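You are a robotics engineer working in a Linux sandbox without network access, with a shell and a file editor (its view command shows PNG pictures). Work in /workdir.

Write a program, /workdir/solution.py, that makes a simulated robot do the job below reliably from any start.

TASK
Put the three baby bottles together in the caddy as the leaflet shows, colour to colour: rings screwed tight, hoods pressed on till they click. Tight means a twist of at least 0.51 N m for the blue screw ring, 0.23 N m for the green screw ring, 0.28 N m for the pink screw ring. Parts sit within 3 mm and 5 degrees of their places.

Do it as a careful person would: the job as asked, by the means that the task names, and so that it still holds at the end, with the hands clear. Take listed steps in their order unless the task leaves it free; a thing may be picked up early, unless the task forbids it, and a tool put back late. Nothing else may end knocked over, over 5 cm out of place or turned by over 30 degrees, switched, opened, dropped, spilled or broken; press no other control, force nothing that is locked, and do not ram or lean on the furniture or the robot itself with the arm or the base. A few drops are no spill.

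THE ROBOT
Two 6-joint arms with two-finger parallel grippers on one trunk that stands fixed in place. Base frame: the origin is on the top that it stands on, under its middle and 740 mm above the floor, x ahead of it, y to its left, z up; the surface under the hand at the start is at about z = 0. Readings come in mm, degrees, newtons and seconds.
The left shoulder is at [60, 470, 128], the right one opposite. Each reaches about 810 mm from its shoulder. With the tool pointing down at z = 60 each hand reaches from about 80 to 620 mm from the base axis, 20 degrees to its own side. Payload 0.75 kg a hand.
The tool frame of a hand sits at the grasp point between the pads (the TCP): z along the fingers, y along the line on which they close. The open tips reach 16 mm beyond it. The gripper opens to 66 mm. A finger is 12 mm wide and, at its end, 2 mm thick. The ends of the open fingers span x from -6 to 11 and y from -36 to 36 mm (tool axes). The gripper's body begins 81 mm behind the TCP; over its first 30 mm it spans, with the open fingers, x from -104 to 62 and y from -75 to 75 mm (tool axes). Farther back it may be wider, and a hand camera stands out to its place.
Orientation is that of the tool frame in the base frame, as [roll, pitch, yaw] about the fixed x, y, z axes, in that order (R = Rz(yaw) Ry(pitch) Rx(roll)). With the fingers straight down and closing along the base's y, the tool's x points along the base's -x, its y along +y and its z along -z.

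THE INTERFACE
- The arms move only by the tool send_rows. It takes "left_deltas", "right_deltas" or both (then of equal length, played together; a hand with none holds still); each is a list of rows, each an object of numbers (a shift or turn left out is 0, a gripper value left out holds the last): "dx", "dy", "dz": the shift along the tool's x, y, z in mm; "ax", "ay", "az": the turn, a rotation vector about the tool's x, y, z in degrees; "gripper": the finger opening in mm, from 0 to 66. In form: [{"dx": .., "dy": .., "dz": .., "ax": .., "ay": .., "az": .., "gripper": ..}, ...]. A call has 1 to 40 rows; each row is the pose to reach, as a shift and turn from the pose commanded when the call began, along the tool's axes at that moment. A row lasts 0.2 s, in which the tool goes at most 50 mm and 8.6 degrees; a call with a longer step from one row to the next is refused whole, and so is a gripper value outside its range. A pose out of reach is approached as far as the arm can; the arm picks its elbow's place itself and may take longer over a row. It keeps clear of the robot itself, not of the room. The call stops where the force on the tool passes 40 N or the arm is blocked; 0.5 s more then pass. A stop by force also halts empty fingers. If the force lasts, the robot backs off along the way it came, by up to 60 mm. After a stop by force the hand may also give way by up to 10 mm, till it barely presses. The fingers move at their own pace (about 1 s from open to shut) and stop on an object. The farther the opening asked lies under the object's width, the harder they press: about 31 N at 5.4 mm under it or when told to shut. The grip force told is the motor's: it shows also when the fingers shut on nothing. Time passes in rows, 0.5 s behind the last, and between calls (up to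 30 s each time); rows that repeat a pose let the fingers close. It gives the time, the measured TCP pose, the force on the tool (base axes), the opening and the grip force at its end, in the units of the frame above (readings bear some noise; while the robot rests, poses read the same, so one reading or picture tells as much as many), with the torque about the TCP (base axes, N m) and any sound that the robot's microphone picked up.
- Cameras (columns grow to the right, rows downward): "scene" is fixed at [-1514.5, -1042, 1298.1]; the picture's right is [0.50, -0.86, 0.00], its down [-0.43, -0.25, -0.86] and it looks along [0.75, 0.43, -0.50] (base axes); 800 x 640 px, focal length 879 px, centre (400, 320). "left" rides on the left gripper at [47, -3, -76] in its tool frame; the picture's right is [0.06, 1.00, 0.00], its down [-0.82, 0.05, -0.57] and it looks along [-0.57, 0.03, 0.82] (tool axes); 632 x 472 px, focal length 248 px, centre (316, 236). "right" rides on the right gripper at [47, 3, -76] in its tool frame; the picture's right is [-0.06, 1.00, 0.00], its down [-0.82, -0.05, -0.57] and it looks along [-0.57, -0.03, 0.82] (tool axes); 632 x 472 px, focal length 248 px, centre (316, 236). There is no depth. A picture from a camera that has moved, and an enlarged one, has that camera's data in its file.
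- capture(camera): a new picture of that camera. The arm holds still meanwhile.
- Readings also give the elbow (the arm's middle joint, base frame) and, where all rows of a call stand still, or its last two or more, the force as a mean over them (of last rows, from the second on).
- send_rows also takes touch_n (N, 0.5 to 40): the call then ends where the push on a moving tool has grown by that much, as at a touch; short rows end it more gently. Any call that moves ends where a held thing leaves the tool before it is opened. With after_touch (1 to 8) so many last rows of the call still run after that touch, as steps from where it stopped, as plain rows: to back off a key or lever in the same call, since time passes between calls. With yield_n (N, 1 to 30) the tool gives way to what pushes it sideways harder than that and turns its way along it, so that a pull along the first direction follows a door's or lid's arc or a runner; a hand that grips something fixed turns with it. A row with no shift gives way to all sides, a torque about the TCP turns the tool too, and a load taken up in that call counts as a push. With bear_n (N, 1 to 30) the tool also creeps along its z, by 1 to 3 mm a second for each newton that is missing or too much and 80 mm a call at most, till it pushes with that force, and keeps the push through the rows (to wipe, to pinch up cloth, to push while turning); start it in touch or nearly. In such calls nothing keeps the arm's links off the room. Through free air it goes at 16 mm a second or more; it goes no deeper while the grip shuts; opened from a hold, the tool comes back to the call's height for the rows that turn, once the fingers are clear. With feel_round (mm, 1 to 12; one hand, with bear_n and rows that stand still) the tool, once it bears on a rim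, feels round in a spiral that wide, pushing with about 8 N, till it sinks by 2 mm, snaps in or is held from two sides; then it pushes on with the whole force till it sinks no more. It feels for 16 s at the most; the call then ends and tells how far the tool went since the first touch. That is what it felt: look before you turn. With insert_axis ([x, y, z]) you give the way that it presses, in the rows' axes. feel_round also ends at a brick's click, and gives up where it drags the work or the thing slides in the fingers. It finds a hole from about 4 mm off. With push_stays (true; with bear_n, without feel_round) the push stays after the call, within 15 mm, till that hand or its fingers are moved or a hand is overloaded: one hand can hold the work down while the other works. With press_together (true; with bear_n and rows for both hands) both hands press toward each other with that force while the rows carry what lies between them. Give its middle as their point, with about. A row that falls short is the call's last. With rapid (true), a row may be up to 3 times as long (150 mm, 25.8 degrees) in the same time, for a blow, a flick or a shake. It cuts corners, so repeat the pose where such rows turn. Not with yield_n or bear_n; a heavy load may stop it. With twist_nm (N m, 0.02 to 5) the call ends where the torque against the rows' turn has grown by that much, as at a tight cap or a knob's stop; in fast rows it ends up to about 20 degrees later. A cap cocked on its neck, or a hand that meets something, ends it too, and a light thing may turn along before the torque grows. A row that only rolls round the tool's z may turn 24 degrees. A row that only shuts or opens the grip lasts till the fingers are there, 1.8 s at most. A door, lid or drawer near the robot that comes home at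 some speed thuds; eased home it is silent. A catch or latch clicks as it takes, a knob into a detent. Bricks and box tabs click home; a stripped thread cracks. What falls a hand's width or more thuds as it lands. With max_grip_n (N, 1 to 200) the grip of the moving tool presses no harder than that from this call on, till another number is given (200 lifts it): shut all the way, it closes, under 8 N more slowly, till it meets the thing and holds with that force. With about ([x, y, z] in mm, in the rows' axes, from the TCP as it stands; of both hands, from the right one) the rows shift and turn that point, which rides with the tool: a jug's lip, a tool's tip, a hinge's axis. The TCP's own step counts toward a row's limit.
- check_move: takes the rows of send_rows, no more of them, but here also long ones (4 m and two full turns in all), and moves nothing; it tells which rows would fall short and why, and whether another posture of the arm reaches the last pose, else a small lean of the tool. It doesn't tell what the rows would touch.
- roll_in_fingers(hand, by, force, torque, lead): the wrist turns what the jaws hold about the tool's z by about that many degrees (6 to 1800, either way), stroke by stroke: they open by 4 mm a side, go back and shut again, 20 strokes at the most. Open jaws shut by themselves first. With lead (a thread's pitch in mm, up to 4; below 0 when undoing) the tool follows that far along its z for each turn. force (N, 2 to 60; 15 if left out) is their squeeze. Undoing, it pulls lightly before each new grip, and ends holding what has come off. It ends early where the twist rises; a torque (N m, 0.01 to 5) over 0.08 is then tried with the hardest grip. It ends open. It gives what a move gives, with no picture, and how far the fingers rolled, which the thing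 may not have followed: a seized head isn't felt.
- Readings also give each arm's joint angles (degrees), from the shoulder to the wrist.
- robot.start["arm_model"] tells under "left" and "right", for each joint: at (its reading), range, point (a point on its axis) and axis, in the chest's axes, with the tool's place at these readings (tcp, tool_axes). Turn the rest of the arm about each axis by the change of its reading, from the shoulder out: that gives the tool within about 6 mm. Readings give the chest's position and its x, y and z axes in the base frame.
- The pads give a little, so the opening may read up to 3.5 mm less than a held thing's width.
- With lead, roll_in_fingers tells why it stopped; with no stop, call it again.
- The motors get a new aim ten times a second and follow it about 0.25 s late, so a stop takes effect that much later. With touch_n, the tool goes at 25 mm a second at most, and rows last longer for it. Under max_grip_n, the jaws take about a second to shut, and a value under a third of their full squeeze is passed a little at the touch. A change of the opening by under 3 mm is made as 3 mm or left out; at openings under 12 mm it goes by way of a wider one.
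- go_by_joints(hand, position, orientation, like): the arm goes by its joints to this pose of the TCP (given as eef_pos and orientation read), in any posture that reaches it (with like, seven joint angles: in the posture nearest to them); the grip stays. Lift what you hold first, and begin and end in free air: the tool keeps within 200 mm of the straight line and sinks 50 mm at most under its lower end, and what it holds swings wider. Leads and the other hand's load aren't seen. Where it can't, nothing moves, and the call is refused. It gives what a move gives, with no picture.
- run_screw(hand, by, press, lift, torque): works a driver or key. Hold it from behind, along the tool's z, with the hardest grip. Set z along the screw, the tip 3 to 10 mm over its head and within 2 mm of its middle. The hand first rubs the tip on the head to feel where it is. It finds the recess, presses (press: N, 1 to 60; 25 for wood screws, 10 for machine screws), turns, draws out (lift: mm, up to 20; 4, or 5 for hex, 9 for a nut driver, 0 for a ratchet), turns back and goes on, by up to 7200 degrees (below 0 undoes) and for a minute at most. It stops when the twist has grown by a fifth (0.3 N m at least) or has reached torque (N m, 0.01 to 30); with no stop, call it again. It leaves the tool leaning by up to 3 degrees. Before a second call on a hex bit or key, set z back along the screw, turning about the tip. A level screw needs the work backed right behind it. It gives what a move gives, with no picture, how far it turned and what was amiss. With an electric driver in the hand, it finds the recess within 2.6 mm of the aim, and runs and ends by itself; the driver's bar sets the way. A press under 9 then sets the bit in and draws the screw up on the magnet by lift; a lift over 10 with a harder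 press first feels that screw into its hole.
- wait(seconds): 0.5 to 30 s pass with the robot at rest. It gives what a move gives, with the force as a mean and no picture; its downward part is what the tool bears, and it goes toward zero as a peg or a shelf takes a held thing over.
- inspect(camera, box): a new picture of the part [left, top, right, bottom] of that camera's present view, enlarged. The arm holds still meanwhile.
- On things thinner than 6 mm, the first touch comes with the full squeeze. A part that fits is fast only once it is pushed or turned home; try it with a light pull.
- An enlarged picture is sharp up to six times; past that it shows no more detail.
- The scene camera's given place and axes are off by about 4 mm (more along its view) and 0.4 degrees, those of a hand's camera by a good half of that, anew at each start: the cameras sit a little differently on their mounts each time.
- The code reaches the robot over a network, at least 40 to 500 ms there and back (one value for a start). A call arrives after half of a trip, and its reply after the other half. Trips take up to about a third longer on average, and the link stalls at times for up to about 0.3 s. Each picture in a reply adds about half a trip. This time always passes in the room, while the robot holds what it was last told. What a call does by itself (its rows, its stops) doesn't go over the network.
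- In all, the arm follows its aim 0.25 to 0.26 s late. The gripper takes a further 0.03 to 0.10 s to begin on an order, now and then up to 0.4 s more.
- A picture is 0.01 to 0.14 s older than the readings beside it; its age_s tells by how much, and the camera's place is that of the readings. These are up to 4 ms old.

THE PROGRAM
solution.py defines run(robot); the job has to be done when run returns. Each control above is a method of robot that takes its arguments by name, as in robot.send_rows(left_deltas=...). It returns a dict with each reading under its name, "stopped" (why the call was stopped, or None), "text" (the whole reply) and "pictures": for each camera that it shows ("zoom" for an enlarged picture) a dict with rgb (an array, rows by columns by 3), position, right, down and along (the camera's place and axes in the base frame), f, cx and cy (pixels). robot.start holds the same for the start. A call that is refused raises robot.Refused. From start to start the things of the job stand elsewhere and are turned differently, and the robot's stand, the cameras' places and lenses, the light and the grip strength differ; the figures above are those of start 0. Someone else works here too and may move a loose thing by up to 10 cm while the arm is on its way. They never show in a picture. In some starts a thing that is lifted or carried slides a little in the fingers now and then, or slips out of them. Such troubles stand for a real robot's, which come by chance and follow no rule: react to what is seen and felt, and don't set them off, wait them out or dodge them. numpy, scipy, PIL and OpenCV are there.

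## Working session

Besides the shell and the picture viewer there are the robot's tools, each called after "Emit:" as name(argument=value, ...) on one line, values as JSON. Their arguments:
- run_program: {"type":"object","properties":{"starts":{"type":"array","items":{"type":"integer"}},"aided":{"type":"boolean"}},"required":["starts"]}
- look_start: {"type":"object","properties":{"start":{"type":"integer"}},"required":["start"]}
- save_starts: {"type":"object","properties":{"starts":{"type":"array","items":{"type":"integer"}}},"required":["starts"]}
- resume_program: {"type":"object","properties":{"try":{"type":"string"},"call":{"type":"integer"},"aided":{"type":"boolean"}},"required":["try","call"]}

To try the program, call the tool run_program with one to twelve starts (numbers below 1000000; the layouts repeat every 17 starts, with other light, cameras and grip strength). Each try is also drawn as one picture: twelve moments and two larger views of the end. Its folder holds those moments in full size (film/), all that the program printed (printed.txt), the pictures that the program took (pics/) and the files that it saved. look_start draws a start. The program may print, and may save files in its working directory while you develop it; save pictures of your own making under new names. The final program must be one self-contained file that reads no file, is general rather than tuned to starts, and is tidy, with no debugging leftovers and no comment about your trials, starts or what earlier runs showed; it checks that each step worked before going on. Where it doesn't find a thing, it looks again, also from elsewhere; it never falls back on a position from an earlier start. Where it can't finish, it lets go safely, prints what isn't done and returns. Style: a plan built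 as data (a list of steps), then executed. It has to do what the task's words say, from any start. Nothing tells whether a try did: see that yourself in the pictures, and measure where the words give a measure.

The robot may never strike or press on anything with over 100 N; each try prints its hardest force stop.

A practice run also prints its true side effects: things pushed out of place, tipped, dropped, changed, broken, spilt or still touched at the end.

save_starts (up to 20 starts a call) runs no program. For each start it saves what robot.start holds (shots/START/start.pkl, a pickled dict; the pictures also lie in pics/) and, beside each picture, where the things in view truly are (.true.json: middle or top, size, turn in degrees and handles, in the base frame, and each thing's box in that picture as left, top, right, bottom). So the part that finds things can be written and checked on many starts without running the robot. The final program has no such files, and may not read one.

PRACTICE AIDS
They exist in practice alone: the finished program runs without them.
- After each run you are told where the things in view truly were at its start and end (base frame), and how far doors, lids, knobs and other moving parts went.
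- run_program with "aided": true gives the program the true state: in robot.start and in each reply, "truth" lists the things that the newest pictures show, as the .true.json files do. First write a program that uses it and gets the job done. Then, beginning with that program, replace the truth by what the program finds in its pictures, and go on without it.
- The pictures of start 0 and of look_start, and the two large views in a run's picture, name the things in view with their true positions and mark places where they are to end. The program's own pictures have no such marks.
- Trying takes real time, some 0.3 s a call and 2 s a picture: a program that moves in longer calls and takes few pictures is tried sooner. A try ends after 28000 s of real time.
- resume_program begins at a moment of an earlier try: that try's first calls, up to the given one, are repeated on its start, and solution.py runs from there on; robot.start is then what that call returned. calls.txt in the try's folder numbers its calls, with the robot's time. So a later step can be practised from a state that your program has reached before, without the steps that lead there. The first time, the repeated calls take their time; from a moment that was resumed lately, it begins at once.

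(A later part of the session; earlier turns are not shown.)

```bash
cd /workdir; sed -n 330,630p src/f_job.py
```

```text
        thing.lost = False

    def find_lost(self):
        for thing in self.room.standing():
            if thing.lost:
                self.search(thing)

    def locate(self, picture, things):
        """Set the place of a part or a stack by a picture."""
        fit = picture.fit(things, self.room.standing(*things) + picture.held, give=(6, 6, 0.5), sway=(0.2, 0.2, 5))
        if not fit.good:
            for thing in [stack[0] for stack in self.stacks.values()] if things[0].kind == "cup" else things:
                thing.lost = True
            self.notice_caddy(picture)
            raise Trouble(f"the {things[0]} is not where it was")
        self.shift(things, fit)

    @staticmethod
    def shift(things, fit):
        shift = (fit.thing.base - things[0].base) * [1, 1, 0]
        for thing, found in zip(things, fit.things):
            thing.base, thing.lost = thing.base + shift, False
            if thing.tilt > 20:
                thing.axis = found.axis

    def see_load(self, arm, picture):
        """Measure how the part sits in the fingers: as it was gripped, slid down, or swung round."""
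        def fit(slid, swung, mm):
            guess = arm.in_hand.moved(0, spin(1, swung), PINCH).moved(*picture.tool).moved(-slid * UP)
            found = picture.fit([guess], give=(mm, 0.4, mm), sway=(0.7, 1.5 * mm, 0.7), frame=picture.tool[1])
            found.worth = found.support - 0.06 * (slid > 0) - 0.01 * slid - 0.25 * (mm > 1)
            return found

        arm.in_hand.dent = np.array([0, max(1 - arm.gap / HANDLING[arm.load.kind].soft, 0), 0])
        fits = [fit(slid, 0, 0.7) for slid in (0, 2.5, 5, 7.5, 10)]
        if max(found.support for found in fits) < 0.6:
            fits += [fit(0, swung, 4) for swung in (0, -12, 12, -25, 25, -45, 45)]
        best = max(fits, key=lambda found: found.worth + found.good)
        if not best.good:
            raise Trouble(f"the {arm.load} is not seen in the fingers")
        arm.in_hand, picture.held = in_tool(best.thing, *picture.tool), [best.thing]

    def check_top(self, stack):
        """By slanting pictures: whether the top part of a stack sits in its place."""
        top, point, eyes = stack[-1], stack[1].at(100 if len(stack) > 2 else 60), []
        for _ in range(3):
            self.go(*self.planner.viewpoint(self.busy, point, 185, (20, 30), eyes))
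            picture = self.look(self.busy)
            eyes.append(picture.eye)
            self.locate(picture, stack)
            fit = picture.fit([top], self.room.standing(top), give=(1, 1, 4), sway=(3, 3, 0))
            if (fit.support > (0.7 if top.kind == "teat" else 0.45) and fit.thing.tilt < 5
                    and norm(fit.thing.middle - top.middle) < 3):
                return True
        return False

    # -- picking and placing

    def seat(self, thing, stack):
        return Thing(thing.kind, thing.colour, [*stack[-1].base[:2], PLATE_TOP + HANDLING[thing.kind].seat])

    def pick(self, arm, thing, lean):
        yaw = self.planner.best_yaw(arm, self.planner.pick_ease(arm, thing, lean), grasp(thing, YAWS, lean))
        self.go(arm, arm.solve(*backed(*grasp(thing, yaw, lean), BACK)))
        for distance, leeway in ((35, 15), (8, 5)):
            before = thing.moved(0)
            self.locate(self.look(arm), [thing])
            if norm(thing.base - before.base) > leeway or angle_between(thing.axis, before.axis) > 20:
                raise Trouble(f"the {thing} has moved")
            p, R = grasp(thing, yaw, lean)
            arm.line(*backed(p, R, (p - arm.pose()[0]) @ R[:, 2] - 8))
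            arm.line(*backed(p, R, distance))
        arm.settle(p, R, 1.2, 1.5)
        pose = arm.pose()
        arm.grip(0, HANDLING[thing.kind].squeeze)
        self.check_hold(arm, thing)
        arm.load, arm.lean, held = thing, lean, in_tool(thing, *pose)
        arm.in_hand = held.moved([0, -held.at(HANDLING[thing.kind].pinch)[1], 0])
        arm.line(p + 35 * UP, R, 10)

    def check_hold(self, arm, thing):
        low, high = HANDLING[thing.kind].gaps
        if not low < arm.gap < high:
            raise Trouble(f"the {thing} is not in the fingers")

    def poses_at(self, arm, goal, under, yaw=None):
        """The yaw with which to put the load down, and the tool's poses at its goal and over it."""
        if yaw is None:
            ease = self.planner.place_ease(arm, arm.load, goal, under, arm.lean, arm.in_hand)
            yaw = self.planner.best_yaw(arm, ease, place_poses(goal, under, arm.in_hand, YAWS, arm.lean)[1])
        return yaw, *place_poses(goal, under, arm.in_hand, yaw, arm.lean)

    def place(self, arm, stack):
        """Put the load on top of a stack."""
        thing, handling = arm.load, HANDLING[arm.load.kind]
        for _ in range(4):
            before, axis = self.seat(thing, stack), arm.in_hand.axis
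            yaw, _, over = self.poses_at(arm, before, stack)
            self.go(arm, self.planner.peeking(arm, before, stack, *over))
            self.check_hold(arm, thing)
            picture = self.look(arm)
            self.see_load(arm, picture)
            self.locate(picture, stack)
            goal = self.seat(thing, stack)
            if norm(goal.base - before.base) > 10 or angle_between(axis, arm.in_hand.axis) > 10:
                continue
            _, (p, R), over = self.poses_at(arm, goal, stack, yaw)
            arm.line(*over)
            arm.settle(over[0] - 12 * UP, R, 2, 4)
            arm.settle(p + (handling.entry + 7) * UP, R, 0.8, 3)
            if self.set_down(arm, p + handling.drop * UP, R, [1.5, 2.5, 3.5]):
                if thing.kind == "teat":    # its plug is too short for the height to tell that it is in
                    self.rub(arm, p, R, 3)
                return self.let_go(arm, goal)
            arm.line(*over)
        raise Trouble(f"the {thing} does not go into its place")

    def lay_down(self, arm, stand):
        """Put the load on the table, to be picked up anew."""
        thing = arm.load
        yaw, _, over = self.poses_at(arm, stand, [])
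        self.go(arm, arm.solve(*over))
        with suppress(Trouble):
            self.see_load(arm, self.look(arm))
        _, down, over = self.poses_at(arm, stand, [], yaw)
        arm.line(*over)
        self.set_down(arm, *down, [])
        self.let_go(arm, stand)
        thing.lost = True

    def set_down(self, arm, p, R, radii):
        """Lower the load; where it catches on a rim, rub it round at these radii until it slips in."""
        for _ in range(20):
            high = arm.pose()[0][2] - p[2]
            step = min(high + 3, 9)
            arm.bear(arm.straight(p + (high - step) * UP, R, 4))
            now = arm.pose()[0][2] - p[2]
            if now < 0 or now < 2.5 and step < 9:
                return True
            if high - now < 0.4 * step:
                if not radii:
                    break
                self.rub(arm, p + now * UP, R, radii.pop(0))
        return False

    @staticmethod
    def rub(arm, p, R, radius):
        circle = radius * heading(np.arange(0, 361, 30))
        arm.bear(arm.solve(p + np.vstack([circle, 0 * UP]), R), -6 * UP)

    def let_go(self, arm, place):
        arm.grip(OPEN)
        arm.load.put(place)
        arm.load = arm.in_hand = None
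        arm.line(*backed(*arm.pose(), 45))

    def put(self, kind, colour):
        """Add a part to the stack of its colour."""
        stack = self.stacks[colour]
        if stack[-1].kind != kind:
            self.fetch(kind, stack)
        self.find_lost()
        if not self.check_top(stack):
            stack.pop().lost = True
            raise Trouble(f"the {kind} does not sit in its place")

    def fetch(self, kind, stack):
        """Take a part to the top of a stack, by way of other places on the table if need be."""
        for _ in range(5):
            self.find_lost()
            thing = min((t for t in self.loose() if t.kind == kind and t.colour in (stack[0].colour, "cream")),
                        key=lambda t: norm(t.base - stack[0].base))
            goal, grasps = self.seat(thing, stack), self.planner.grasps(thing)
            carry = self.planner.carry(thing, grasps, goal, stack) if thing.tilt < 60 else None
            if carry:
                break
            stand, (arm, lean) = self.planner.relay(thing, grasps, goal, stack)
            self.pick(arm, thing, lean)
            self.lay_down(arm, stand)
        else:
            raise Trouble(f"the {thing} cannot be brought to stand")
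        arm, lean = carry
        self.pick(arm, thing, lean)
        self.place(arm, stack)
        stack.append(thing)

    def recover(self):
        """After trouble: get the hand clear and empty."""
        arm = self.busy
        if arm.load:
            try:
                arm.grip(0, HANDLING[arm.load.kind].squeeze)
                self.check_hold(arm, arm.load)
            except Trouble:
                arm.load.put(arm.in_hand.moved(*arm.pose()))
                arm.load.lost = True
                arm.load = arm.in_hand = None
        if not arm.load:
            arm.relax()
            arm.grip(OPEN)
        p, R = arm.pose()
        if p[2] < 200:
            with suppress(Trouble):
                arm.line(*((p + 45 * UP, R) if arm.load else backed(p, R, 50)))
        if arm.load:
            for spot in self.planner.free_spots(arm.load, p):
                for tilt in RESTS[arm.load.kind]:
                    stand = resting(arm.load.kind, arm.load.colour, spot, tilt)
                    if self.planner.place_ease(arm, arm.load, stand, [], arm.lean, arm.in_hand).max() > CRAMPED:
                        return self.lay_down(arm, stand)
            raise Trouble(f"there is no place to put the {arm.load} down")

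    # -- screwing a ring tight

    def take_ring(self, ring, how, yaw):
        how.arm.settle(*grasp(ring, yaw, how.lean), 1.5, 1.5)
        how.arm.grip(0)
        self.check_hold(how.arm, ring)
        how.arm.relax()

    def run_down(self, ring, how):
        """Turn the ring down its thread, pressing so that the bottle doesn't turn along."""
        arm, floor = how.arm, PLATE_TOP + HANDLING["ring"].seat - THREAD_DEPTH
        left = 360 * (ring.base[2] - floor) / THREAD_LEAD + 70
        while left > 0:
            self.take_ring(ring, how, how.first)
            by = min(left, how.first - how.last)
            path = arm.solve(*wrenched(arm.pose(), ring, UP, 0, sweep(0, by)))
            arm.bear([path[0], *path], -14 * UP)
            arm.relax()
            arm.grip(OPEN - 4)
            left -= by
            ring.base[2] = max(floor, ring.base[2] - by * THREAD_LEAD / 360)
            arm.follow(arm.solve(*grasp(ring, sweep(how.first - by, how.first if left else how.yaw), how.lean)))

    def wrench(self, ring, how):
        """Tilt the bottle until it jams in its cup, and twist the ring; tell whether it got tight."""
        arm, doubt = how.arm, 0.1 + 0.002 * abs(how.lean)     # the joints' friction shows in the torque
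        wanted = 1.3 * TIGHT_NM[ring.colour] + doubt
        self.take_ring(ring, how, how.yaw)
        start, twist, torque = arm.pose(), 0.0, 0.0
        held = lambda tilt, twist: arm.solve(*wrenched(start, ring, how.way, tilt, twist))
        turned = lambda: arm.pose()[1] @ start[1].T
        with suppress(Trouble):
            arm.bear([arm.q] * 2, -15 * UP)
            while torque < wanted and twist < 28:
                arm.bear([held(jamming_tilt(ring) + max(twist - 10, 0) / 7, twist)] * 2, 5 * how.way - 20 * UP)
                torque = arm.torque @ turned() @ UP
                twist += np.clip((wanted - torque) / 0.07, 1.5, 4)
        twist = -turn_of(turned())[2]
        arm.bear([held(5, twist), held(0, twist), held(0, twist)], -12 * UP)
        arm.relax()
        arm.grip(OPEN - 4)
        return torque >= wanted

    def tighten(self, kind, colour):
        self.find_lost()
        stack = self.stacks[colour]
        ring, middle = stack[-1], self.stacks["green"][0].base
        row = unit(self.stacks["pink"][0].base - middle)
        inward = [way for way in (row, -row) if way @ (ring.base - middle) < CUP_PITCH / 2]
        how = self.planner.screwing(stack, inward)
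        arm, before = how.arm, lambda distance: backed(*grasp(ring, how.first, how.lean), distance)
        self.go(arm, arm.solve(*before(BACK)))
        self.locate(self.look(arm), stack)
        arm.line(*before(BACK - 10))
        arm.line(*before(8))
        self.run_down(ring, how)
        tight = self.wrench(ring, how)
        arm.line(*backed(*arm.pose(), 45))
        if not (self.check_top(stack) and tight):
            raise Trouble(f"the {ring} is not tight")

    # -- pressing a hood on

    def press(self, kind, colour):
        """Press on the top of a stack with shut fingers, harder and harder, until it clicks."""
        self.find_lost()
        stack = self.stacks[colour]
        arm, yaw, lean = self.planner.pressing(stack)
        hood, above = stack[-1], lambda height: poking(stack[-1], yaw, lean, height)
        self.go(arm, arm.solve(*above(40)))
        self.locate(self.look(arm), stack)
        arm.grip(0, 10)
        arm.settle(*above(10), 1.5, 3)
        for force in range(10, 47, 6):
            try:
                arm.bear([arm.solve(*above(0))] * 2, -force * UP)
            finally:
                hood.clicked |= "snap" in arm.heard
            if hood.clicked:
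                break
        arm.line(*above(30))
        arm.grip(OPEN)
        if not (self.check_top(stack) and hood.clicked):
            raise Trouble(f"the {hood} has not clicked on")
```

```bash
cd /workdir; cat src/d_vision.py
```

```text
# ---------------------------------------------------------------- pictures

# A finger as the hand's camera sees it, from the upper corner of its tip on; y counts from the pad.
FINGER_OUTLINE = np.array([(8.2, 0.2, 16), (-2, 0, 15), (-25, 5.5, -56), (-60, 25, -70), (-60, 300, -70),
                           (20, 300, -37), (20, 20, -37)])


CUBE = np.vstack([np.eye(3), -np.eye(3)]) * 1.4


def on_table(spot):
    return (spot[..., 0] > 0) & (spot[..., 0] < 680) & (abs(spot[..., 1]) < 720)


def ramp(x, zero, one):
    return np.clip((x - zero) / (one - zero), 0, 1)


class View:
    """What a hand's camera takes in at a posture."""

    def __init__(self, arm, q):
        self.arm, self.q, self.gap = arm, q, arm.gap
        self.focal, self.centre = arm.focal, arm.centre
        self.place()

    def place(self):
        self.tool = self.arm.pose(self.q)
        self.eye, self.axes = self.arm.camera(*self.tool)
        self.hidden = np.zeros(self.arm.pixels, np.float32)
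        for side in (-1, 1):
            corners = (FINGER_OUTLINE + [0, self.gap / 2, 0]) * [1, side, 1]
            pixels = self.project(self.tool[0] + corners @ self.tool[1].T)
            cv2.fillPoly(self.hidden, [pixels.astype(np.int32)], 1)
        self.hidden = cv2.dilate(self.hidden, np.ones((7, 7)))
        self.hidden[[0, -1]] = self.hidden[:, [0, -1]] = 1

    def project(self, points):
        d = (points - self.eye) @ self.axes
        return self.centre + self.focal * d[..., :2] / np.maximum(d[..., 2:], 1)

    def rays(self, pixels):
        return unit(np.insert((pixels - self.centre) / self.focal, 2, 1, -1) @ self.axes.T)

    def ground(self, pixels, z=0.0):
        rays = self.rays(pixels)
        return self.eye + rays * (z - self.eye[2]) / np.minimum(rays[..., 2:], -1e-3)

    @staticmethod
    def sample(image, pixels):
        at = (pixels - 0.5).astype(np.float32).reshape(len(pixels), -1, 2)
        values = cv2.remap(image, at, None, cv2.INTER_LINEAR, borderMode=cv2.BORDER_REPLICATE)
        return values.reshape(pixels.shape[:-1] + image.shape[2:])

    def contour(self, things, others=()):
        """The outline points that show: in space, in the picture, their normals and thing.

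        Last comes the share of the outline that they are."""
        parts, whole = [], 0
        for index, thing in enumerate(things):
            points, outward = thing.outline(self.eye, 1.2 * norm(thing.middle - self.eye) / 200 + 0.6)
            rays, far = unit(points - self.eye), norm(points - self.eye)
            keep = np.ones(len(points), bool)
            for mate in things:
                if mate is not thing:
                    keep &= ~mate.hides(self.eye, unit(points + 0.5 * outward - self.eye))
            whole += keep.sum()
            for other in others:
                keep &= ~other.hides(self.eye, rays, far - 2)
            pixels = self.project(points)
            keep &= (rays @ self.axes[:, 2] > 0.3) & (abs(pixels - self.centre) < self.centre - 3).all(1)
            tangent = unit(self.project(points + 0.1 * np.cross(outward, rays)) - pixels)
            normals = tangent[:, ::-1] * [-1, 1]
            normals *= np.sign(np.sum(normals * (self.project(points + 0.1 * outward) - pixels), 1))[:, None]
            parts.append([a[keep] for a in (points, pixels, normals, np.full(len(keep), index))])
        return *map(np.concatenate, zip(*parts)), max(whole, 1)

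    def share_seen(self, things, others):
        _, pixels, _, _, whole = self.contour(things, others)
        return (self.sample(self.hidden, pixels) == 0).sum() / whole if len(pixels) else 0.0


class Picture(View):
    """A hand camera's picture, with maps of how much each pixel looks like each colour."""

    def __init__(self, arm, data):
        axes = np.array([data[key] for key in ("right", "down", "along")]).T
        R = turn(turn_of(axes)) @ arm.drawn_mount[1].T
        super().__init__(arm, arm.unchain(data["position"] - R @ arm.drawn_mount[0], R))
        self.tone = np.sqrt(cv2.GaussianBlur(np.asarray(data["rgb"], np.float32), (0, 0), 0.7))
        self.held = []      # what is in the fingers

    def tints(self):
        """Each pixel's colour relative to the table's, which undoes the light and the cast."""
        r, g, b = np.moveaxis(np.log((self.tone ** 2 + 8) / (self.arm.wood + 8), dtype=np.float32), -1, 0)
        cool = 0.86 * (b - g) - 0.51 * (r - g)      # from the table's colour to white and on to blue
        rosy = 0.86 * (r - g) + 0.51 * (b - g)      # from green to pink
        return cool / self.arm.vividness, rosy / self.arm.vividness, (r + g) / 2

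    def classify(self):
        cool, rosy, light = self.tints()
        lit = ramp(light + 0.5 * np.maximum(cool - 0.5, 0) + abs(rosy), -1.2, -0.8)
        self.maps = {
            "pink": lit * ramp(rosy, 0.12, 0.28) * ramp(cool + 0.3 * rosy, -0.05, 0.1),
            "green": lit * ramp(rosy, -0.1, -0.25) * ramp(cool + 0.3 * rosy, 0.5, 0.4),
            "blue": lit * ramp(cool - 0.2 * np.maximum(light, -0.3), 0.44, 0.56)
            * ramp(abs(rosy + 0.3 * cool - 0.15), 0.45, 0.3),
            "cream": ramp(abs(rosy + 0.05), 0.22, 0.14) * ramp(cool, 0.36, 0.26) * ramp(light, -2.6, -2),
            "wood": ramp(cool, 0.3, 0.2) * ramp(abs(rosy), 0.2, 0.12) * ramp(light, -0.9, -0.6),
            "light": light,
        }
        self.shades = {     # these rise by one or more from outside a part of that colour to inside
            "pink": 6 * np.clip(rosy, 0.04, 0.7) * lit,
            "green": 6 * np.clip(-rosy, 0.02, 0.7) * lit,
            "blue": (3 * np.clip(cool, 0, 0.9) + self.maps["blue"]) * lit,
            "cream": 5 * np.minimum(cool, 0.4) + 2.5 * light - 10 * np.maximum(abs(rosy + 0.04) - 0.08, 0),
        }

    def steps(self, things, owner, pixels, normals, span):
        """How well the picture at each place looks like the edge of its thing, from -1 to 1."""
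        out = np.zeros(pixels.shape[:-1])
        inner, outer = (pixels + side * span * normals[:, None] for side in (-1, 1))
        for index in set(owner):
            mine, thing = owner == index, things[index]
            tint = self.shades[thing.colour]
            out[mine] = np.clip(self.sample(tint, inner[mine]) - self.sample(tint, outer[mine]), -1, 1)
            if thing.kind == "teat" and thing.middle[2] > 45:   # its background may be paler or darker
                edge = ramp(self.contrast(pixels[mine], normals[mine], span), 0.3, 1.3)
                out[mine] = self.sample(self.maps["cream"], inner[mine]) * (edge + 0.3) - 0.3
        return out

    def contrast(self, pixels, normals, span):
        inner, outer = (self.sample(self.tone, pixels + side * span * normals[:, None]) for side in (-1, 1))
        return norm(inner - outer)

    def fit(self, things, others=(), give=(10, 10, 1), sway=(0.2, 0.2, 0), frame=np.eye(3)):
        """Shift and turn things as one body until their outline lies on the picture's edges.

        give and sway are the likely shifts along and turns about the frame's axes."""
        pivot = things[0].middle
        basis = np.zeros((6, 6))
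        basis[:3, :3], basis[3:, 3:] = frame * give, frame * sway
        x, swell = np.zeros(6), 0.0

        def slopes(points):
            moves = basis[:3].T[:, None] + np.cross(np.radians(basis[3:].T[:, None]), points - pivot)
            return np.moveaxis(self.project(points + 0.01 * moves) - self.project(points), 0, -1) / 0.01

        for stage, reach in enumerate((2.5, 0.7, 4, 3, 2, 2, 2)):
            moved = [t.moved(basis[:3] @ x, turn(basis[3:] @ x), pivot) for t in things]
            points, pixels, normals, owner, whole = self.contour(moved, others)
            if len(points) < 12:
                return Fit(self, moved, 0.0, 0.0)
            J = slopes(points)
            if stage < 2:       # slide the whole outline over the picture
                to_x = np.linalg.pinv(J.mean(0))
                wide = np.clip(reach * np.linalg.norm(J.mean(0), 2), 3, 70)
                pitch = max(wide / 22, 1)
                shifts = np.mgrid[-wide:wide + 0.1:pitch, -wide:wide + 0.1:pitch].reshape(2, -1).T
                at = pixels[:, None] + shifts
                score = (np.maximum(self.steps(moved, owner, at, normals, 1 + pitch / 2), -0.3)
                         + 0.4 * ramp(self.contrast(at, normals, 0.5 + pitch / 2), 0.3, 1.5))
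                clear = 1 - self.sample(self.hidden, at)
                score = np.sum(score * clear, 0) / (0.7 * clear.sum(0) + 0.3 * len(points))
                x = x + to_x @ shifts[np.argmax(score - 0.012 * norm(x + shifts @ to_x.T) ** 2)]
                continue
            along = np.arange(-reach - 0.5, reach + 0.6, 0.5)
            at = pixels[:, None] + along[:, None] * normals[:, None]
            step, edge = self.steps(moved, owner, at, normals, 2), self.contrast(at, normals, 0.75)
            best = np.argmax((edge * (0.25 + ramp(step, 0, 0.5)))[:, 1:-1], 1) + 1
            before, peak, after = (edge[np.arange(len(best)), best + k] for k in (-1, 0, 1))
            miss = along[best] + np.clip(0.25 * (after - before) / np.maximum(2 * peak - before - after, 1e-3), -0.5, 0.5)
            step = step[np.arange(len(best)), best]
            clear = self.sample(self.hidden, at).max(1) < 0.5
            found = clear * (peak > 0.35) * (peak >= np.maximum(before, after)) * (0.3 + 0.7 * ramp(step, 0.1, 0.4))
            A = np.c_[np.sum(J * normals[..., None], 1), np.full(len(J), 0.4)]
            now, change = np.r_[x, swell], np.r_[np.zeros(6), swell]
            for _ in range(4):
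                weight = found / (1 + ((miss - A @ change) / (0.3 * reach)) ** 2) * 100 / whole
                change = np.linalg.solve(A.T * weight @ A + np.eye(7), A.T * weight @ miss - np.r_[x, 0])
            x, swell = x + change[:6], change[6]
        agree = found * (abs(miss - A @ change) < 0.9 + 0.4 * self.focal / norm(points - self.eye))
        moved = [t.moved(basis[:3] @ x, turn(basis[3:] @ x), pivot) for t in things]
        return Fit(self, moved, agree.sum() / max(clear.sum(), 1), clear.sum() / whole)

    def blobs(self, colour, known):
        """The pixels of each patch of this colour on the table, apart from the known things."""
        tint = self.maps[colour]
        if colour == "cream":       # a teat is only a little paler than the wood around it
            tint = self.shades[colour]
            small = np.clip(20 * tint[::2, ::2] + 128, 0, 255).astype(np.uint8)
            usual = cv2.resize(cv2.medianBlur(small, 41), tint.shape[::-1]).astype(np.float32)
            tint = tint - (usual - 128) / 20 - 0.2
        mask = ((tint > 0.5) & (self.hidden == 0)).astype(np.uint8)
        for thing in known:
            if thing.colour == colour and (thing.middle - self.eye) @ self.axes[:, 2] > 60:
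                hull = cv2.convexHull(self.project(thing.outline(self.eye)[0]).astype(np.int32))
                cv2.polylines(cv2.fillConvexPoly(mask, hull, 0), [hull], True, 0, 5)
        count, labels, stats, centres = cv2.connectedComponentsWithStats(
            cv2.morphologyEx(mask, cv2.MORPH_CLOSE, np.ones((3, 3))))
        for label in np.flatnonzero(stats[1:, cv2.CC_STAT_AREA] >= 25) + 1:
            spot = self.ground(centres[label], 20)
            if on_table(spot) and norm(spot - self.eye) < 750:
                yield labels == label, centres[label] + 0.5

    def overlap(self, thing, patch):
        """Slide a thing over the table onto a patch; give it and how much the two overlap."""
        rows, columns = np.nonzero(patch)
        own = np.c_[columns, rows] + 0.5
        for _ in range(2):
            corners = self.project(thing.middle + np.hypot(thing.radius, thing.height / 2) * CUBE)
            both = np.clip(np.vstack([corners, own]), 0, 2 * self.centre - 1)
            (left, top), (right, bottom) = both.min(0), both.max(0)
            pixels = np.mgrid[left:right:32j, top:bottom:32j].reshape(2, -1).T
            at = tuple(pixels.astype(int).T[::-1])
            model, real = thing.hides(self.eye, self.rays(pixels)) & (self.hidden[at] == 0), patch[at]
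            if not model.any():
                return thing, 0.0
            ends = self.ground(np.array([pixels[model].mean(0), own.mean(0)]), thing.middle[2])
            thing = thing.moved(ends[1] - ends[0])
        return thing, (model & real).sum() / (model | real).sum()

    def sightings(self, colour, shapes, known=()):
        """Fits of the parts that lie free on the table in one of the shapes (kind, tilt, yaw)."""
        for patch, centre in self.blobs(colour, known):
            guesses = []
            for kind, tilt, yaw in shapes:
                height = resting(kind, colour, UP, tilt).middle[2]
                guesses.append(self.overlap(resting(kind, colour, self.ground(centre, height), tilt, yaw), patch))
            guesses.sort(key=lambda guess: -guess[1])
            fits = []
            for thing, overlap in guesses[:5]:
                if overlap > max(0.75 * guesses[0][1], 0.2 if colour == "cream" else 0.5):
                    fit = self.fit([thing], known, give=(5, 5, 4), sway=(0.2, 0.2, 12))
                    fit.worth = fit.seen * (fit.support - 0.4) * (0.8 if colour == "cream" else overlap)
                    if fit.seen > 0.55 and fit.support > 0.55 and self.plausible(fit.thing):
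                        fits.append(fit)
            if fits:
                yield max(fits, key=lambda fit: fit.worth)

    def plausible(self, thing):
        """Whether it has wood around it, unlike a drawing, and a teat no colour in it."""
        _, pixels, normals, _, _ = self.contour([thing])
        if thing.kind == "teat" and any(
                self.sample(self.maps[c], pixels - 2 * normals).mean() > 0.15 for c in COLOURS):
            return False
        return thing.kind == "cup" or self.sample(self.maps["wood"], pixels + 6 * normals).mean() > 0.4


class Fit:
    """Things as a picture shows them: the share of their outline in view, and of that confirmed."""

    def __init__(self, picture, things, support, seen):
        self.picture, self.things, self.thing = picture, things, things[0]
        self.support, self.seen = support, seen
        self.good = support > 0.45 and seen > 0.2
```

```bash
cd /workdir; cat src/e_survey.py; cat dev/off.py dev/spy.py dev/h1.py res.py build.py
```

```text
# ---------------------------------------------------------------- the survey of the table

# Seen from the arm's foot: bearing toward the middle, distance, height, the tool's yaw and lean.
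VIEWS = [(70, 290, 270, 0, -14), (68, 330, 330, 0, 15), (62, 400, 340, 70, 0), (50, 330, 380, -70, 14),
         (35, 450, 340, 20, 15), (25, 420, 290, 140, 12), (0, 380, 350, -10, 22), (-5, 280, 270, 0, -14)]
# Likely errors: the joints' offsets, the stand's shift and turn, the camera's shift and turn.
ARM_DOUBT = np.array([0.9, 0.6, 0.6, 2.5, 1.5, 2.5, 3, 3, 1.5, 0.25, 0.25, 0.1, 2.5, 2, 3, 0.3, 0.3, 0.3])


def view_posture(arm, view):
    bearing, distance, height, yaw, lean = view
    return arm.unchain(arm.shoulder * [1, 1, 0] + distance * heading(arm.side * bearing) + height * UP,
                       pointing(arm.side * (bearing + yaw), lean))


def learn_colours(arm, pictures):
    """Note how this arm's camera shows the table and white things."""
    pixels = np.mgrid[4:arm.pixels[1]:8, 4:160:8].reshape(2, -1).T
    at = tuple(pixels.T[::-1])
    arm.wood = np.median(np.vstack([p.tone[at][abs(p.ground(pixels)[:, 0] - 285) < 165] for p in pictures]), 0) ** 2
    cool, rosy, light = np.concatenate([np.array(p.tints())[:, p.hidden == 0] for p in pictures], 1)
    white = (cool > 0.2) & (abs(rosy) < 0.15) & (light > -0.4)
    arm.vividness *= np.clip(np.median((cool - 0.2 * light)[white]) / 0.36, 0.7, 1.4)


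def finger_tips(pictures):
    """The pixels of the open fingers' upper corners, from what is dark in all the pictures."""
    light = np.median([p.maps["light"] for p in pictures], 0)
    first = pictures[0]
    for side in (-1, 1):
        corner = (FINGER_OUTLINE[0] + [0, first.gap / 2, 0]) * [1, side, 1]
        start = first.project(first.tool[0] + first.tool[1] @ corner)
        pixels = start + np.moveaxis(np.mgrid[-25:25:0.25, -25:25:0.25], 0, -1)
        dark = (first.sample(light, pixels) < -0.7).astype(np.uint8)
        pixels = pixels[cv2.morphologyEx(dark, cv2.MORPH_OPEN, np.ones((5, 5))) > 0]
        if len(pixels):
            yield corner, pixels[np.argmin(pixels @ [side, 1])]


def calibrate(arms, pictures, things, matches):
    """Adjust the arms' errors and the things' places until all pictures agree.

    A match is a thing with the fit that a picture gave for it."""
    tips = [list(finger_tips([p for p in pictures if p.arm is arm])) for arm in arms]
    shot = np.array([pictures.index(fit.picture) for _, fit in matches])
    which = np.array([things.index(thing) for thing, _ in matches])
    seen = np.array([unit(fit.thing.middle - fit.picture.eye) @ fit.picture.axes for _, fit in matches])
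    trust = np.array([fit.seen ** 3 * fit.support for _, fit in matches])[:, None]
    owner = np.array([arms.index(p.arm) for p in pictures])
    postures = np.array([p.q for p in pictures])
    middles = np.array([t.middle for t in things])
    cups = [i for i, t in enumerate(things) if t.kind == "cup"]
    sizes = np.cumsum([2 * len(ARM_DOUBT), 2 * len(things)])

    def apply(x):
        errors, shifts, wobble = np.split(x, sizes)
        for arm, error in zip(arms, errors.reshape(2, -1) * ARM_DOUBT):
            arm.offset, move, lean, shift, twist = np.split(error, [6, 9, 12, 15])
            arm.stand = arm.shoulder + move, turn(lean)
            arm.mount = arm.drawn_mount[0] + shift, turn(twist) @ arm.drawn_mount[1]
        return 100 * np.insert(shifts.reshape(-1, 2), 2, 0, 1), 0.08 * wobble.reshape(-1, 6)

    def misses(x, blur):
        shifts, wobble = apply(x)
        eyes, axes, out = np.zeros((len(pictures), 3)), np.zeros((len(pictures), 3, 3)), [x]
        for index, arm in enumerate(arms):
            mine = owner == index
            eyes[mine], axes[mine] = arm.camera(*arm.pose(postures[mine] + wobble[mine]))
            camera = pictures[np.argmax(mine)]
            for corner, pixel in tips[index]:
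                d = (corner - arm.mount[0]) @ arm.mount[1]
                out.append(camera.centre + camera.focal * d[:2] / d[2] - pixel)
        places = middles + shifts
        miss = trust * (np.einsum("ij,ijk->ik", unit(places[which] - eyes[shot]), axes[shot]) - seen) / blur
        size = norm(miss)[:, None] + 1e-9
        out.append((miss / size * 2 * np.sqrt(np.log1p(size ** 2 / 4))).ravel())
        blue, green, pink = places[cups]
        out += [2 * (blue + pink - 2 * green), [2 * (norm(pink - blue) - 2 * CUP_PITCH)]]
        return np.concatenate(out)

    x = np.zeros(sizes[-1] + 6 * len(pictures))
    for blur in (0.04, 0.008, 0.002):
        x = least_squares(misses, x, args=(blur,), max_nfev=10).x
    for thing, shift in zip(things, apply(x)[0]):
        thing.base = thing.base + shift
    for picture in pictures:
        picture.place()


def densest(fits, radius):
    """The sightings that lie together with the greatest worth."""
    groups = [[f for f in fits if norm(f.thing.base - centre.thing.base) < radius] for centre in fits]
    return max(groups, key=lambda group: sum(f.worth for f in group), default=[])


def mean_thing(fits):
    weights = [f.worth / norm(f.thing.base - f.picture.eye) ** 2 for f in fits]
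    spot = np.average([f.thing.base for f in fits], 0, weights)
    kind, colour = fits[0].thing.kind, fits[0].thing.colour
    return Thing(kind, colour, [*spot[:2], PLATE_TOP * (kind == "cup")])


def find_coloured(pictures):
    """The cups, bottles, rings and hoods, with the sightings that back them."""
    things, matches, kinds = [], [], ("cup", "bottle", "ring", "hood")
    for colour in COLOURS:
        fits = [fit for p in pictures for fit in p.sightings(colour, [(kind, 0, 0) for kind in kinds])]
        for kind in kinds:
            group = densest([f for f in fits if f.thing.kind == kind], 60)
            if group:
                things.append(mean_thing(group))
                matches += [(things[-1], fit) for fit in group]
    worth = lambda thing: sum(fit.worth for t, fit in matches if t is thing)
    cups = sorted((t for t in things if t.kind == "cup"), key=worth)
    if len(cups) < 2:
        raise Trouble("the caddy is not in sight")
    (i, a), (j, b) = ((COLOURS.index(t.colour), t) for t in cups[-2:])
    third = Thing("cup", COLOURS[3 - i - j], a.base + (b.base - a.base) * (3 - 2 * i - j) / (j - i))
    cups = sorted([a, b, third], key=lambda t: COLOURS.index(t.colour))
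    things = cups + [t for t in things if t.kind != "cup"]
    return things, [(thing, fit) for thing, fit in matches if thing in things]


def find_teats(pictures, others, count):
    fits, teats = [fit for p in pictures for fit in p.sightings("cream", [("teat", 0, 0)])], []
    while len(teats) < count:
        fits = [f for f in fits if all(norm((f.thing.base - t.base)[:2]) > 45 for t in others + teats)]
        if not fits:
            break
        teats.append(mean_thing(densest(fits, 15)))
    return teats


def find_leaflet(pictures):
    """The leaflet's foot: a line with wood before and beside it, and none seen behind it."""
    spots = np.insert(np.moveaxis(np.mgrid[340:700:5, -600:600:5], 0, -1), 2, 0, -1)
    wood = np.zeros(spots.shape[:2], np.float32)
    for picture in pictures:
        pixels = picture.project(spots)
        vote = np.where(picture.sample(picture.maps["wood"], pixels) > 0.5, 1.0, -0.2)
        wood += vote * (picture.sample(picture.hidden, pixels) == 0)
    wood = np.sign(wood)
    cells = np.insert(np.moveaxis(np.mgrid[-110:111:5, -270:271:5], 0, -1), 2, 0, -1)
    options = []
    for yaw in range(-20, 21):
        depth, aside = cells @ heading(yaw), abs(cells @ heading(yaw + 90)) - LEAFLET_WIDTH / 2
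        pattern = np.where((depth > 0) & (aside < 0), -1.0, 1.0) * ((abs(depth) < 40) & (aside < 45))
        score = cv2.filter2D(wood, -1, pattern, borderType=cv2.BORDER_CONSTANT)[:54]
        options.append((score.max(), yaw, np.unravel_index(score.argmax(), score.shape)))
    _, yaw, cell = max(options)
    return spots[cell].astype(float), heading(yaw)


def survey(room, pictures):
    """Calibrate the arms and note where everything stands."""
    for arm in room.arms:
        learn_colours(arm, [p for p in pictures if p.arm is arm])
    for picture in pictures:
        picture.classify()
    things, matches = find_coloured(pictures)
    calibrate(room.arms, pictures, things, matches)
    things += find_teats(pictures, things, 3)
    fits = [(thing, picture.fit([thing], [t for t in things if t is not thing], give=(3, 3, 3)))
            for picture in pictures for thing in things if norm(thing.base - picture.eye) < 750]
    calibrate(room.arms, pictures, things, [(t, f) for t, f in fits if f.seen > 0.55 and f.support > 0.55])
    room.things, room.leaflet, room.floor = things, find_leaflet(pictures), 0.0
from sol import *
import pickle,truth_
np.set_printoptions(precision=1,suppress=True,linewidth=170)
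class FR:
    def __init__(s,n): s.start=pickle.load(open(f'/workdir/shots/{n}/start.pkl','rb'))
def true_things(T):
    out=[];leaf=None
    for t in T:
        w=t['name'].split(); k=w[-1]; p=np.array([*t['centre'][:2],0.])
        if k in SECTIONS: out.append(Thing(k,w[0] if k!='teat' else 'cream',p))
        if k=='caddy': out+=[Thing('cup',c,p+heading(t['yaw'])*84*i+10*UP) for c,i in zip(COLOURS,(-1,0,1))]
        if k=='leaflet': n=heading(t['yaw']+90); leaf=(p-96.5*n,n)
    return out,leaf
def world(n):
    r=FR(n); arms=[Arm(r,'left'),Arm(r,'right')]; room=Room(arms)
    T=truth_.things(n%17); room.things,room.leaflet=true_things(T)
    room.floor=0
    return room
import json,glob
def loadpic(f):
    d=json.load(open(f[:-4]+'.json')); d['rgb']=cv2.imread(f)[...,::-1].copy(); return d
def run_pics(run):
    return [(f.split('_')[-1][:-4],f) for f in sorted(glob.glob(f'/workdir/runs/{run}/pics/*.png')) if 'scene' not in f and '/000_' not in f and 'zoom' not in f]
def run_truth(run):
    out={}
    for l in pickle.load(open(f'/workdir/runs/{run}/log.pkl','rb'))[:56]:
        for t in l['reply'].get('truth',[]): out.setdefault((t['name'],tuple(t['centre'][:2])),t)
    return list(out.values())
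SURV=['025_start4','025_start12']+[f'026_start{n}' for n in (32,33,25,23,18,28)]
def sheet(ims,cols,w,name='v'):
    ims=[cv2.resize(i,(w,w*i.shape[0]//i.shape[1]),interpolation=cv2.INTER_AREA if w<i.shape[1] else cv2.INTER_CUBIC) for i in ims]; h=max(i.shape[0] for i in ims)
    out=np.zeros((h*-(-len(ims)//cols),w*cols,3),np.uint8)
    for k,i in enumerate(ims): out[k//cols*h:k//cols*h+i.shape[0],k%cols*w:k%cols*w+w]=i
    cv2.imwrite(f'/workdir/pics/{name}.png',out[...,::-1])
def survey_pics(run):
    n=int(run.split('start')[1]); r=FR(n); arms={h:Arm(r,h) for h in('left','right')}
    P=[Picture(arms[h],loadpic(f)) for h,f in run_pics(run)[:16]]
    for a in arms.values():
        learn_colours(a,[p for p in P if p.arm is a])
    for p in P: p.classify()
    return arms,P
def show_maps(p):
    m=dict(p.maps,hidden=p.hidden,cream=0*p.hidden); C=dict(pink=(255,60,160),blue=(40,100,255),green=(40,220,40),cream=(200,200,0),wood=(60,35,10),hidden=(0,60,60))
    return np.clip(sum(m[k][...,None]*np.array(c) for k,c in C.items()),0,255).astype(np.uint8)
def draw(p,things,im=None,scale=1,col=(255,255,0)):
    im=cv2.resize((p.tone**2).astype(np.uint8),None,fx=scale,fy=scale,interpolation=cv2.INTER_CUBIC) if im is None else im
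    for t in things:
        if (t.middle-p.eye)@p.axes[:,2]<30: continue
        for u in p.project(t.outline(p.eye)[0])*scale:
            if 0<=u[0]<im.shape[1] and 0<=u[1]<im.shape[0]: im[int(u[1]),int(u[0])]=col
    return im
def calibrated(run):
    n=int(run.split('start')[1]); r=FR(n); arms={h:Arm(r,h) for h in('left','right')}
    cal,things,leaf=pickle.load(open(f'/tmp/cal_{run}.pkl','rb'))
    for h,a in arms.items(): a.offset,a.stand,a.mount,a.wood,a.vividness=cal[h]
    P=[Picture(arms[h],loadpic(f)) for h,f in run_pics(run)[:16]]
    for p in P: p.classify()
    room=Room(list(arms.values())); room.things=[t.copy() for t in things]; room.leaflet=leaf; room.floor=0
    return room,P

Thing.copy=lambda t:t.moved(0)
def restore(run,k):
    S=pickle.load(open(f'/workdir/runs/{run}/states.pkl','rb'))[k][2]; job=Job(FR(int(run.split('start')[1])) if False else FR(0))
    T=job.room.things=[Thing(*t) for t in S['things']]; job.stacks={c:[T[i] for i in s] for c,s in S['stacks'].items()}; job.room.leaflet=S['leaflet']; job.room.floor=0
    for a,d in zip(job.arms,S['arms']): a.__dict__.update(d)
    return job
def pic(job,run,i,gap=66):
    h,f=run_pics(run)[i]; a=job.arms[h=='right']; a.gap=gap; p=Picture(a,loadpic(f)); p.classify(); return p
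def moves(run,arms):
    """replay the log: yields (n, arm, q before, aims, q after, log entry)"""
    for l in pickle.load(open(f'/workdir/runs/{run}/log.pkl','rb')):
        if l['name']=='go_by_joints':
            a=arms[l['args']['hand']=='right']; a.aim=np.delete(l['args']['like'],2); a.read(l['reply'])
        if l['name']=='send_rows':
            h=[k.split('_')[0] for k in l['args'] if k.endswith('deltas')][0]; a=arms[h=='right']; q0=a.q; p0,R0=a.chain(a.aim)[:2]
            rows=np.array([[r[k] for k in('dx','dy','dz','ax','ay','az')] for r in l['args'][h+'_deltas']])
            aims=np.vstack([a.aim,a.unchain(p0+rows[:,:3]@R0.T,R0@turn(rows[:,3:]))]); a.aim=aims[-1]; a.read(l['reply'])
            yield l['n'],a,q0,aims,a.q,l
def context(run,n):
    st=pickle.load(open(f'/workdir/runs/{run}/states.pkl','rb')); k=max(k for k in st if st[k][0]<=n)
    job=restore(run,k); job.planner=Planner(job.room)
    for t,l in zip(job.room.things,st[k][2].get('lost',[])): t.lost=l
    L={l['n']:l for l in pickle.load(open(f'/workdir/runs/{run}/log.pkl','rb'))}
    last=max((m for m in L if m<=n and 'left_eef_pos' in L[m]['reply']),default=None)
    if last:
        for a in job.arms: a.read(L[last]['reply'])
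    return job,L
def shot(run,n):
    job,L=context(run,n); caps=[m for m in L if L[m]['name']=='capture']
    h,fn=run_pics(run)[-len(caps):][caps.index(n)]; p=Picture(job.arms[h=='right'],loadpic(fn)); p.classify()
    return job,p,[f for f in pickle.load(open(f'/workdir/runs/{run}/fits.pkl','rb')) if f['n']==n]
def zoom(p,things,centre,half=90,scale=3):
    im=draw(p,things,scale=scale); im=cv2.copyMakeBorder(im,*[half*scale]*4,0); c=(np.clip(p.project(centre),0,2*p.centre)*scale).astype(int)
    return im[c[1]:c[1]+2*half*scale,c[0]:c[0]+2*half*scale]
import pickle
np.set_printoptions(precision=2,suppress=True,linewidth=170)
class Spy:
    def __init__(s,r):
        s._r=r; s.start=dict(r.start); s.Refused=r.Refused; s.log=[]; s.truth=r.start.get('truth'); s.n=0; s.pics=[]
    def __getattr__(s,name):
        def f(**k):
            r=getattr(s._r,name)(**k); s.n+=1; s.truth=r.get('truth',s.truth); s.last=r
            pics={c:{a:b for a,b in p.items() if a!='rgb'} for c,p in r.get('pictures',{}).items()}
            s.log.append(dict(n=s.n,name=name,args=k,pics=pics,reply={a:b for a,b in r.items() if a!='pictures'}))
            return r
        return f
    def save(s): pickle.dump(s.log,open('log.pkl','wb'))
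    def find(s,name,near=(0,0)):
        return min([t for t in s.truth if all(w in t['name'] for w in name.split())],key=lambda t:norm(np.array(t['centre'][:2])-near[:2]))
import base64,copy,time,traceback,sys
STATE=None
def tname(t): return {'bottle':f'{t.colour} baby bottle','teat':'teat','ring':f'{t.colour} screw ring','hood':f'{t.colour} hood','cup':'caddy'}[t.kind]
def brief(t): return f"{t['centre']} yaw {t['yaw']} tilt {t['tilt']}"
def trace(g,job):
    def tr(t):
        try: return brief(g.find(tname(t),t.base))
        except Exception: return '?'
    def wrap(cls,name,show):
        f=getattr(cls,name)
        def w(s,*a,**k):
            r=f(s,*a,**k); x=show(s,r,*a,**k)
            if x: print(f'  [{g.n}]',x)
            return r
        setattr(cls,name,w)
    def shot(s,r,things,*a,**k):
        who=sys._getframe(2).f_code.co_name
        if who=='fit': who='see_load'
        if not job.stacks or who not in('see_load','look','locate','check_top') or who=='look' and r.support>=.45: return
        T=lambda t:(t.kind,t.colour,t.base,t.axis,t.dent); a=list(a); others=a[0] if a else ()
        FITS.append(dict(n=g.n,who=who,hand=s.arm.name,q=s.q,gap=s.gap,things=[T(t) for t in things],others=[T(t) for t in others],a=a[1:],k=k,got=[T(t) for t in r.things],sup=r.support,truth=g.truth))
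        if who=='see_load' and k['give'][0]>1: return
        return f'fit {things[-1].kind} {who} sup {r.support:.2f} seen {r.seen:.2f} d {(r.thing.middle-things[0].middle).round(1)} -> {r.things[-1].middle.round(1)} tilt {r.thing.tilt:.1f} | {tr(r.things[-1])}'
    wrap(Picture,'fit',shot)
    wrap(Job,'see_load',lambda s,r,arm,p:f'load {p.held[0].middle.round(1)} tilt {p.held[0].tilt:.1f} gap {arm.gap}')
    wrap(Job,'notice',lambda s,r,p,t,o:f'notice {t} {not t.lost} {t.middle.round(1)} axis {t.axis.round(2)} | {tr(t)}')
    wrap(Job,'pick',lambda s,r,arm,t,lean:f'picked {t} {arm.name} lean {lean} gap {arm.gap} | {tr(t)}')
    wrap(Job,'let_go',lambda s,r,arm,goal:f'placed {goal} at {goal.middle.round(1)} | {tr(goal)}')
    wrap(Job,'look_around',lambda s,r:f'survey {[a.offset.round(1) for a in s.arms]}')
    wrap(Planner,'relay',lambda s,r,t,*a:f'relay {t} tilt {t.tilt:.0f} to {r[0].middle.round()} tilt {r[0].tilt:.0f} by {r[1][0].name} {r[1][1]}')
    wrap(Planner,'screwing',lambda s,r,st,w:f'screwing {r[0].name} lean {r[1]} {r[2]}..{r[3]} wedge {r[4]} {r[5]}')
    wrap(Planner,'pressing',lambda s,r,st:f'pressing {r[0].name} yaw {r[1]} lean {r[2]}')
    def bear(s,r,path,push=0*UP,**k):
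        who=sys._getframe(2).f_code.co_name
        if who in WHO:
            t=min((st[1] for st in job.stacks.values()),key=lambda t:norm(t.base-s.pose()[0]))
            try: a,b,c=g.find(t.colour+' ring'),g.find(t.colour+' baby'),g.find('caddy')
            except Exception: return f'{who} push {push.round()} T {s.torque} F {s.force}'
            return f"{who} push {push.round()} T {s.torque} Tz {-s.torque@s.pose()[1][:,2]:.2f} F {s.force} {norm(s.force):.0f} ringz {a['centre'][2]} rel {(a['yaw']-b['yaw'])%360:.0f} byaw {b['yaw']} tilt {b['tilt']} cad {c['centre'][:2]} {c['yaw']} {s.heard}"
        if who=='set_down': return f'down {len(path)} at {(s.pose()[0]+s.pose()[1]@s.in_hand.base).round(1)} F {s.force} | {tr(s.in_hand.moved(*s.pose()))}'
        if who=='press': return f'press {push[2]} F {s.force} at {s.pose()[0].round(1)} {s.heard}'
    wrap(Arm,'bear',bear)
    wrap(Arm,'read',lambda s,r,reply:(reply.get('heard') or reply.get('stopped')) and f"HEARD {reply.get('heard')} STOP {reply.get('stopped')}")
def flat(job):
    T=job.room.things; ix=lambda t:T.index(t)
    return dict(things=[(t.kind,t.colour,t.base,t.axis) for t in T],lost=[t.lost for t in T],stacks={c:[ix(t) for t in s] for c,s in job.stacks.items()},leaflet=job.room.leaflet,busy=job.arms.index(job.busy),
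        arms=[{k:v for k,v in a.__dict__.items() if k not in('robot','load','in_hand')} for a in job.arms])
def unflat(job,S):
    T=job.room.things=[Thing(*t) for t in S['things']]; job.stacks={c:[T[i] for i in s] for c,s in S['stacks'].items()}; job.room.leaflet=S['leaflet']; job.room.floor=0
    for t,l in zip(T,S.get('lost',[])): t.lost=l
    job.busy=job.arms[S.get('busy',0)]
    for a,d in zip(job.arms,S['arms']): a.__dict__.update(d)
def run(robot):
  g=Spy(robot); t0=time.time(); states={}; notes=[]; k=0
  try:
    if STATE:
        first,g.n,S=pickle.loads(base64.b64decode(STATE))
        Arm.__init__=lambda s,r,n:s.__dict__.update(robot=r,load=None,in_hand=None)
    else: first=0
    job=Job(g); trace(g,job)
    if STATE: unflat(job,S)
    for k,(action,*args) in list(enumerate(PLAN))[first:LAST]:
        print(f'== {k} {action} {args} n={g.n} real {time.time()-t0:.0f}')
        for attempt in range(TRIES):
            job.planner.setbacks=attempt
            if job.stacks and not any(a.load for a in job.arms): states[k+attempt/10]=(g.n,0,copy.deepcopy(flat(job))); pickle.dump(states,open('states.pkl','wb'))
            try: getattr(job,action)(*args); break
            except (Trouble,g.Refused) as e:
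                print('TROUBLE',g.n,e); notes.append(f'{k}@{g.n} {str(e)[4:60]}')
                if attempt==TRIES-1 or STOP and STOP in str(e): raise
            for _ in range(3):
                try: job.recover(); break
                except (Trouble,g.Refused) as e: print('TROUBLE in recover',g.n,e); notes.append(f'rec@{g.n} {str(e)[4:60]}')
    for a in job.arms: job.park(a)
    k='DONE'
  except Exception as e: print('TROUBLE',e); traceback.print_exc(file=sys.stdout)
  finally:
    g.save(); pickle.dump(FITS,open('fits.pkl','wb')); print('.'*PAD); print('RESULT',k,'calls',g.n,'real',round(time.time()-t0),notes)
LAST=99
STOP=None
TRIES=4
PAD=3000
FITS=[]
WHO=('wrench',)
import sys,pickle,base64,os
# res.py run step [last] [extra]
run,k=sys.argv[1],float(sys.argv[2]); last=int(sys.argv[3]) if len(sys.argv)>3 else 99
n,_,S=pickle.load(open(f'/workdir/runs/{run}/states.pkl','rb'))[k]
k=int(k)+(int(run[:3])<42)
open('/tmp/state.py','w').write(f'STATE={base64.b64encode(pickle.dumps((k,n,S)))!r}\nLAST={last}\n')
os.system('cd /workdir; python3 build.py dev/spy.py dev/h1.py /tmp/state.py '+' '.join(sys.argv[4:])); print('resume at call',n)
import sys,glob
# usage: build.py [extra.py ...]  -> solution.py (src/[a-y]_*.py + extras) and dev/sol.py (for offline import)
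src=''.join(open(f).read() for f in sorted(glob.glob('/workdir/src/[a-y]_*.py')))
src=src.rstrip('\n')+'\n'
open('/workdir/dev/sol.py','w').write(src)
if '-n' not in sys.argv: open('/workdir/solution.py','w').write(src+''.join('\n\n'+open(f).read() for f in sys.argv[1:]))
```

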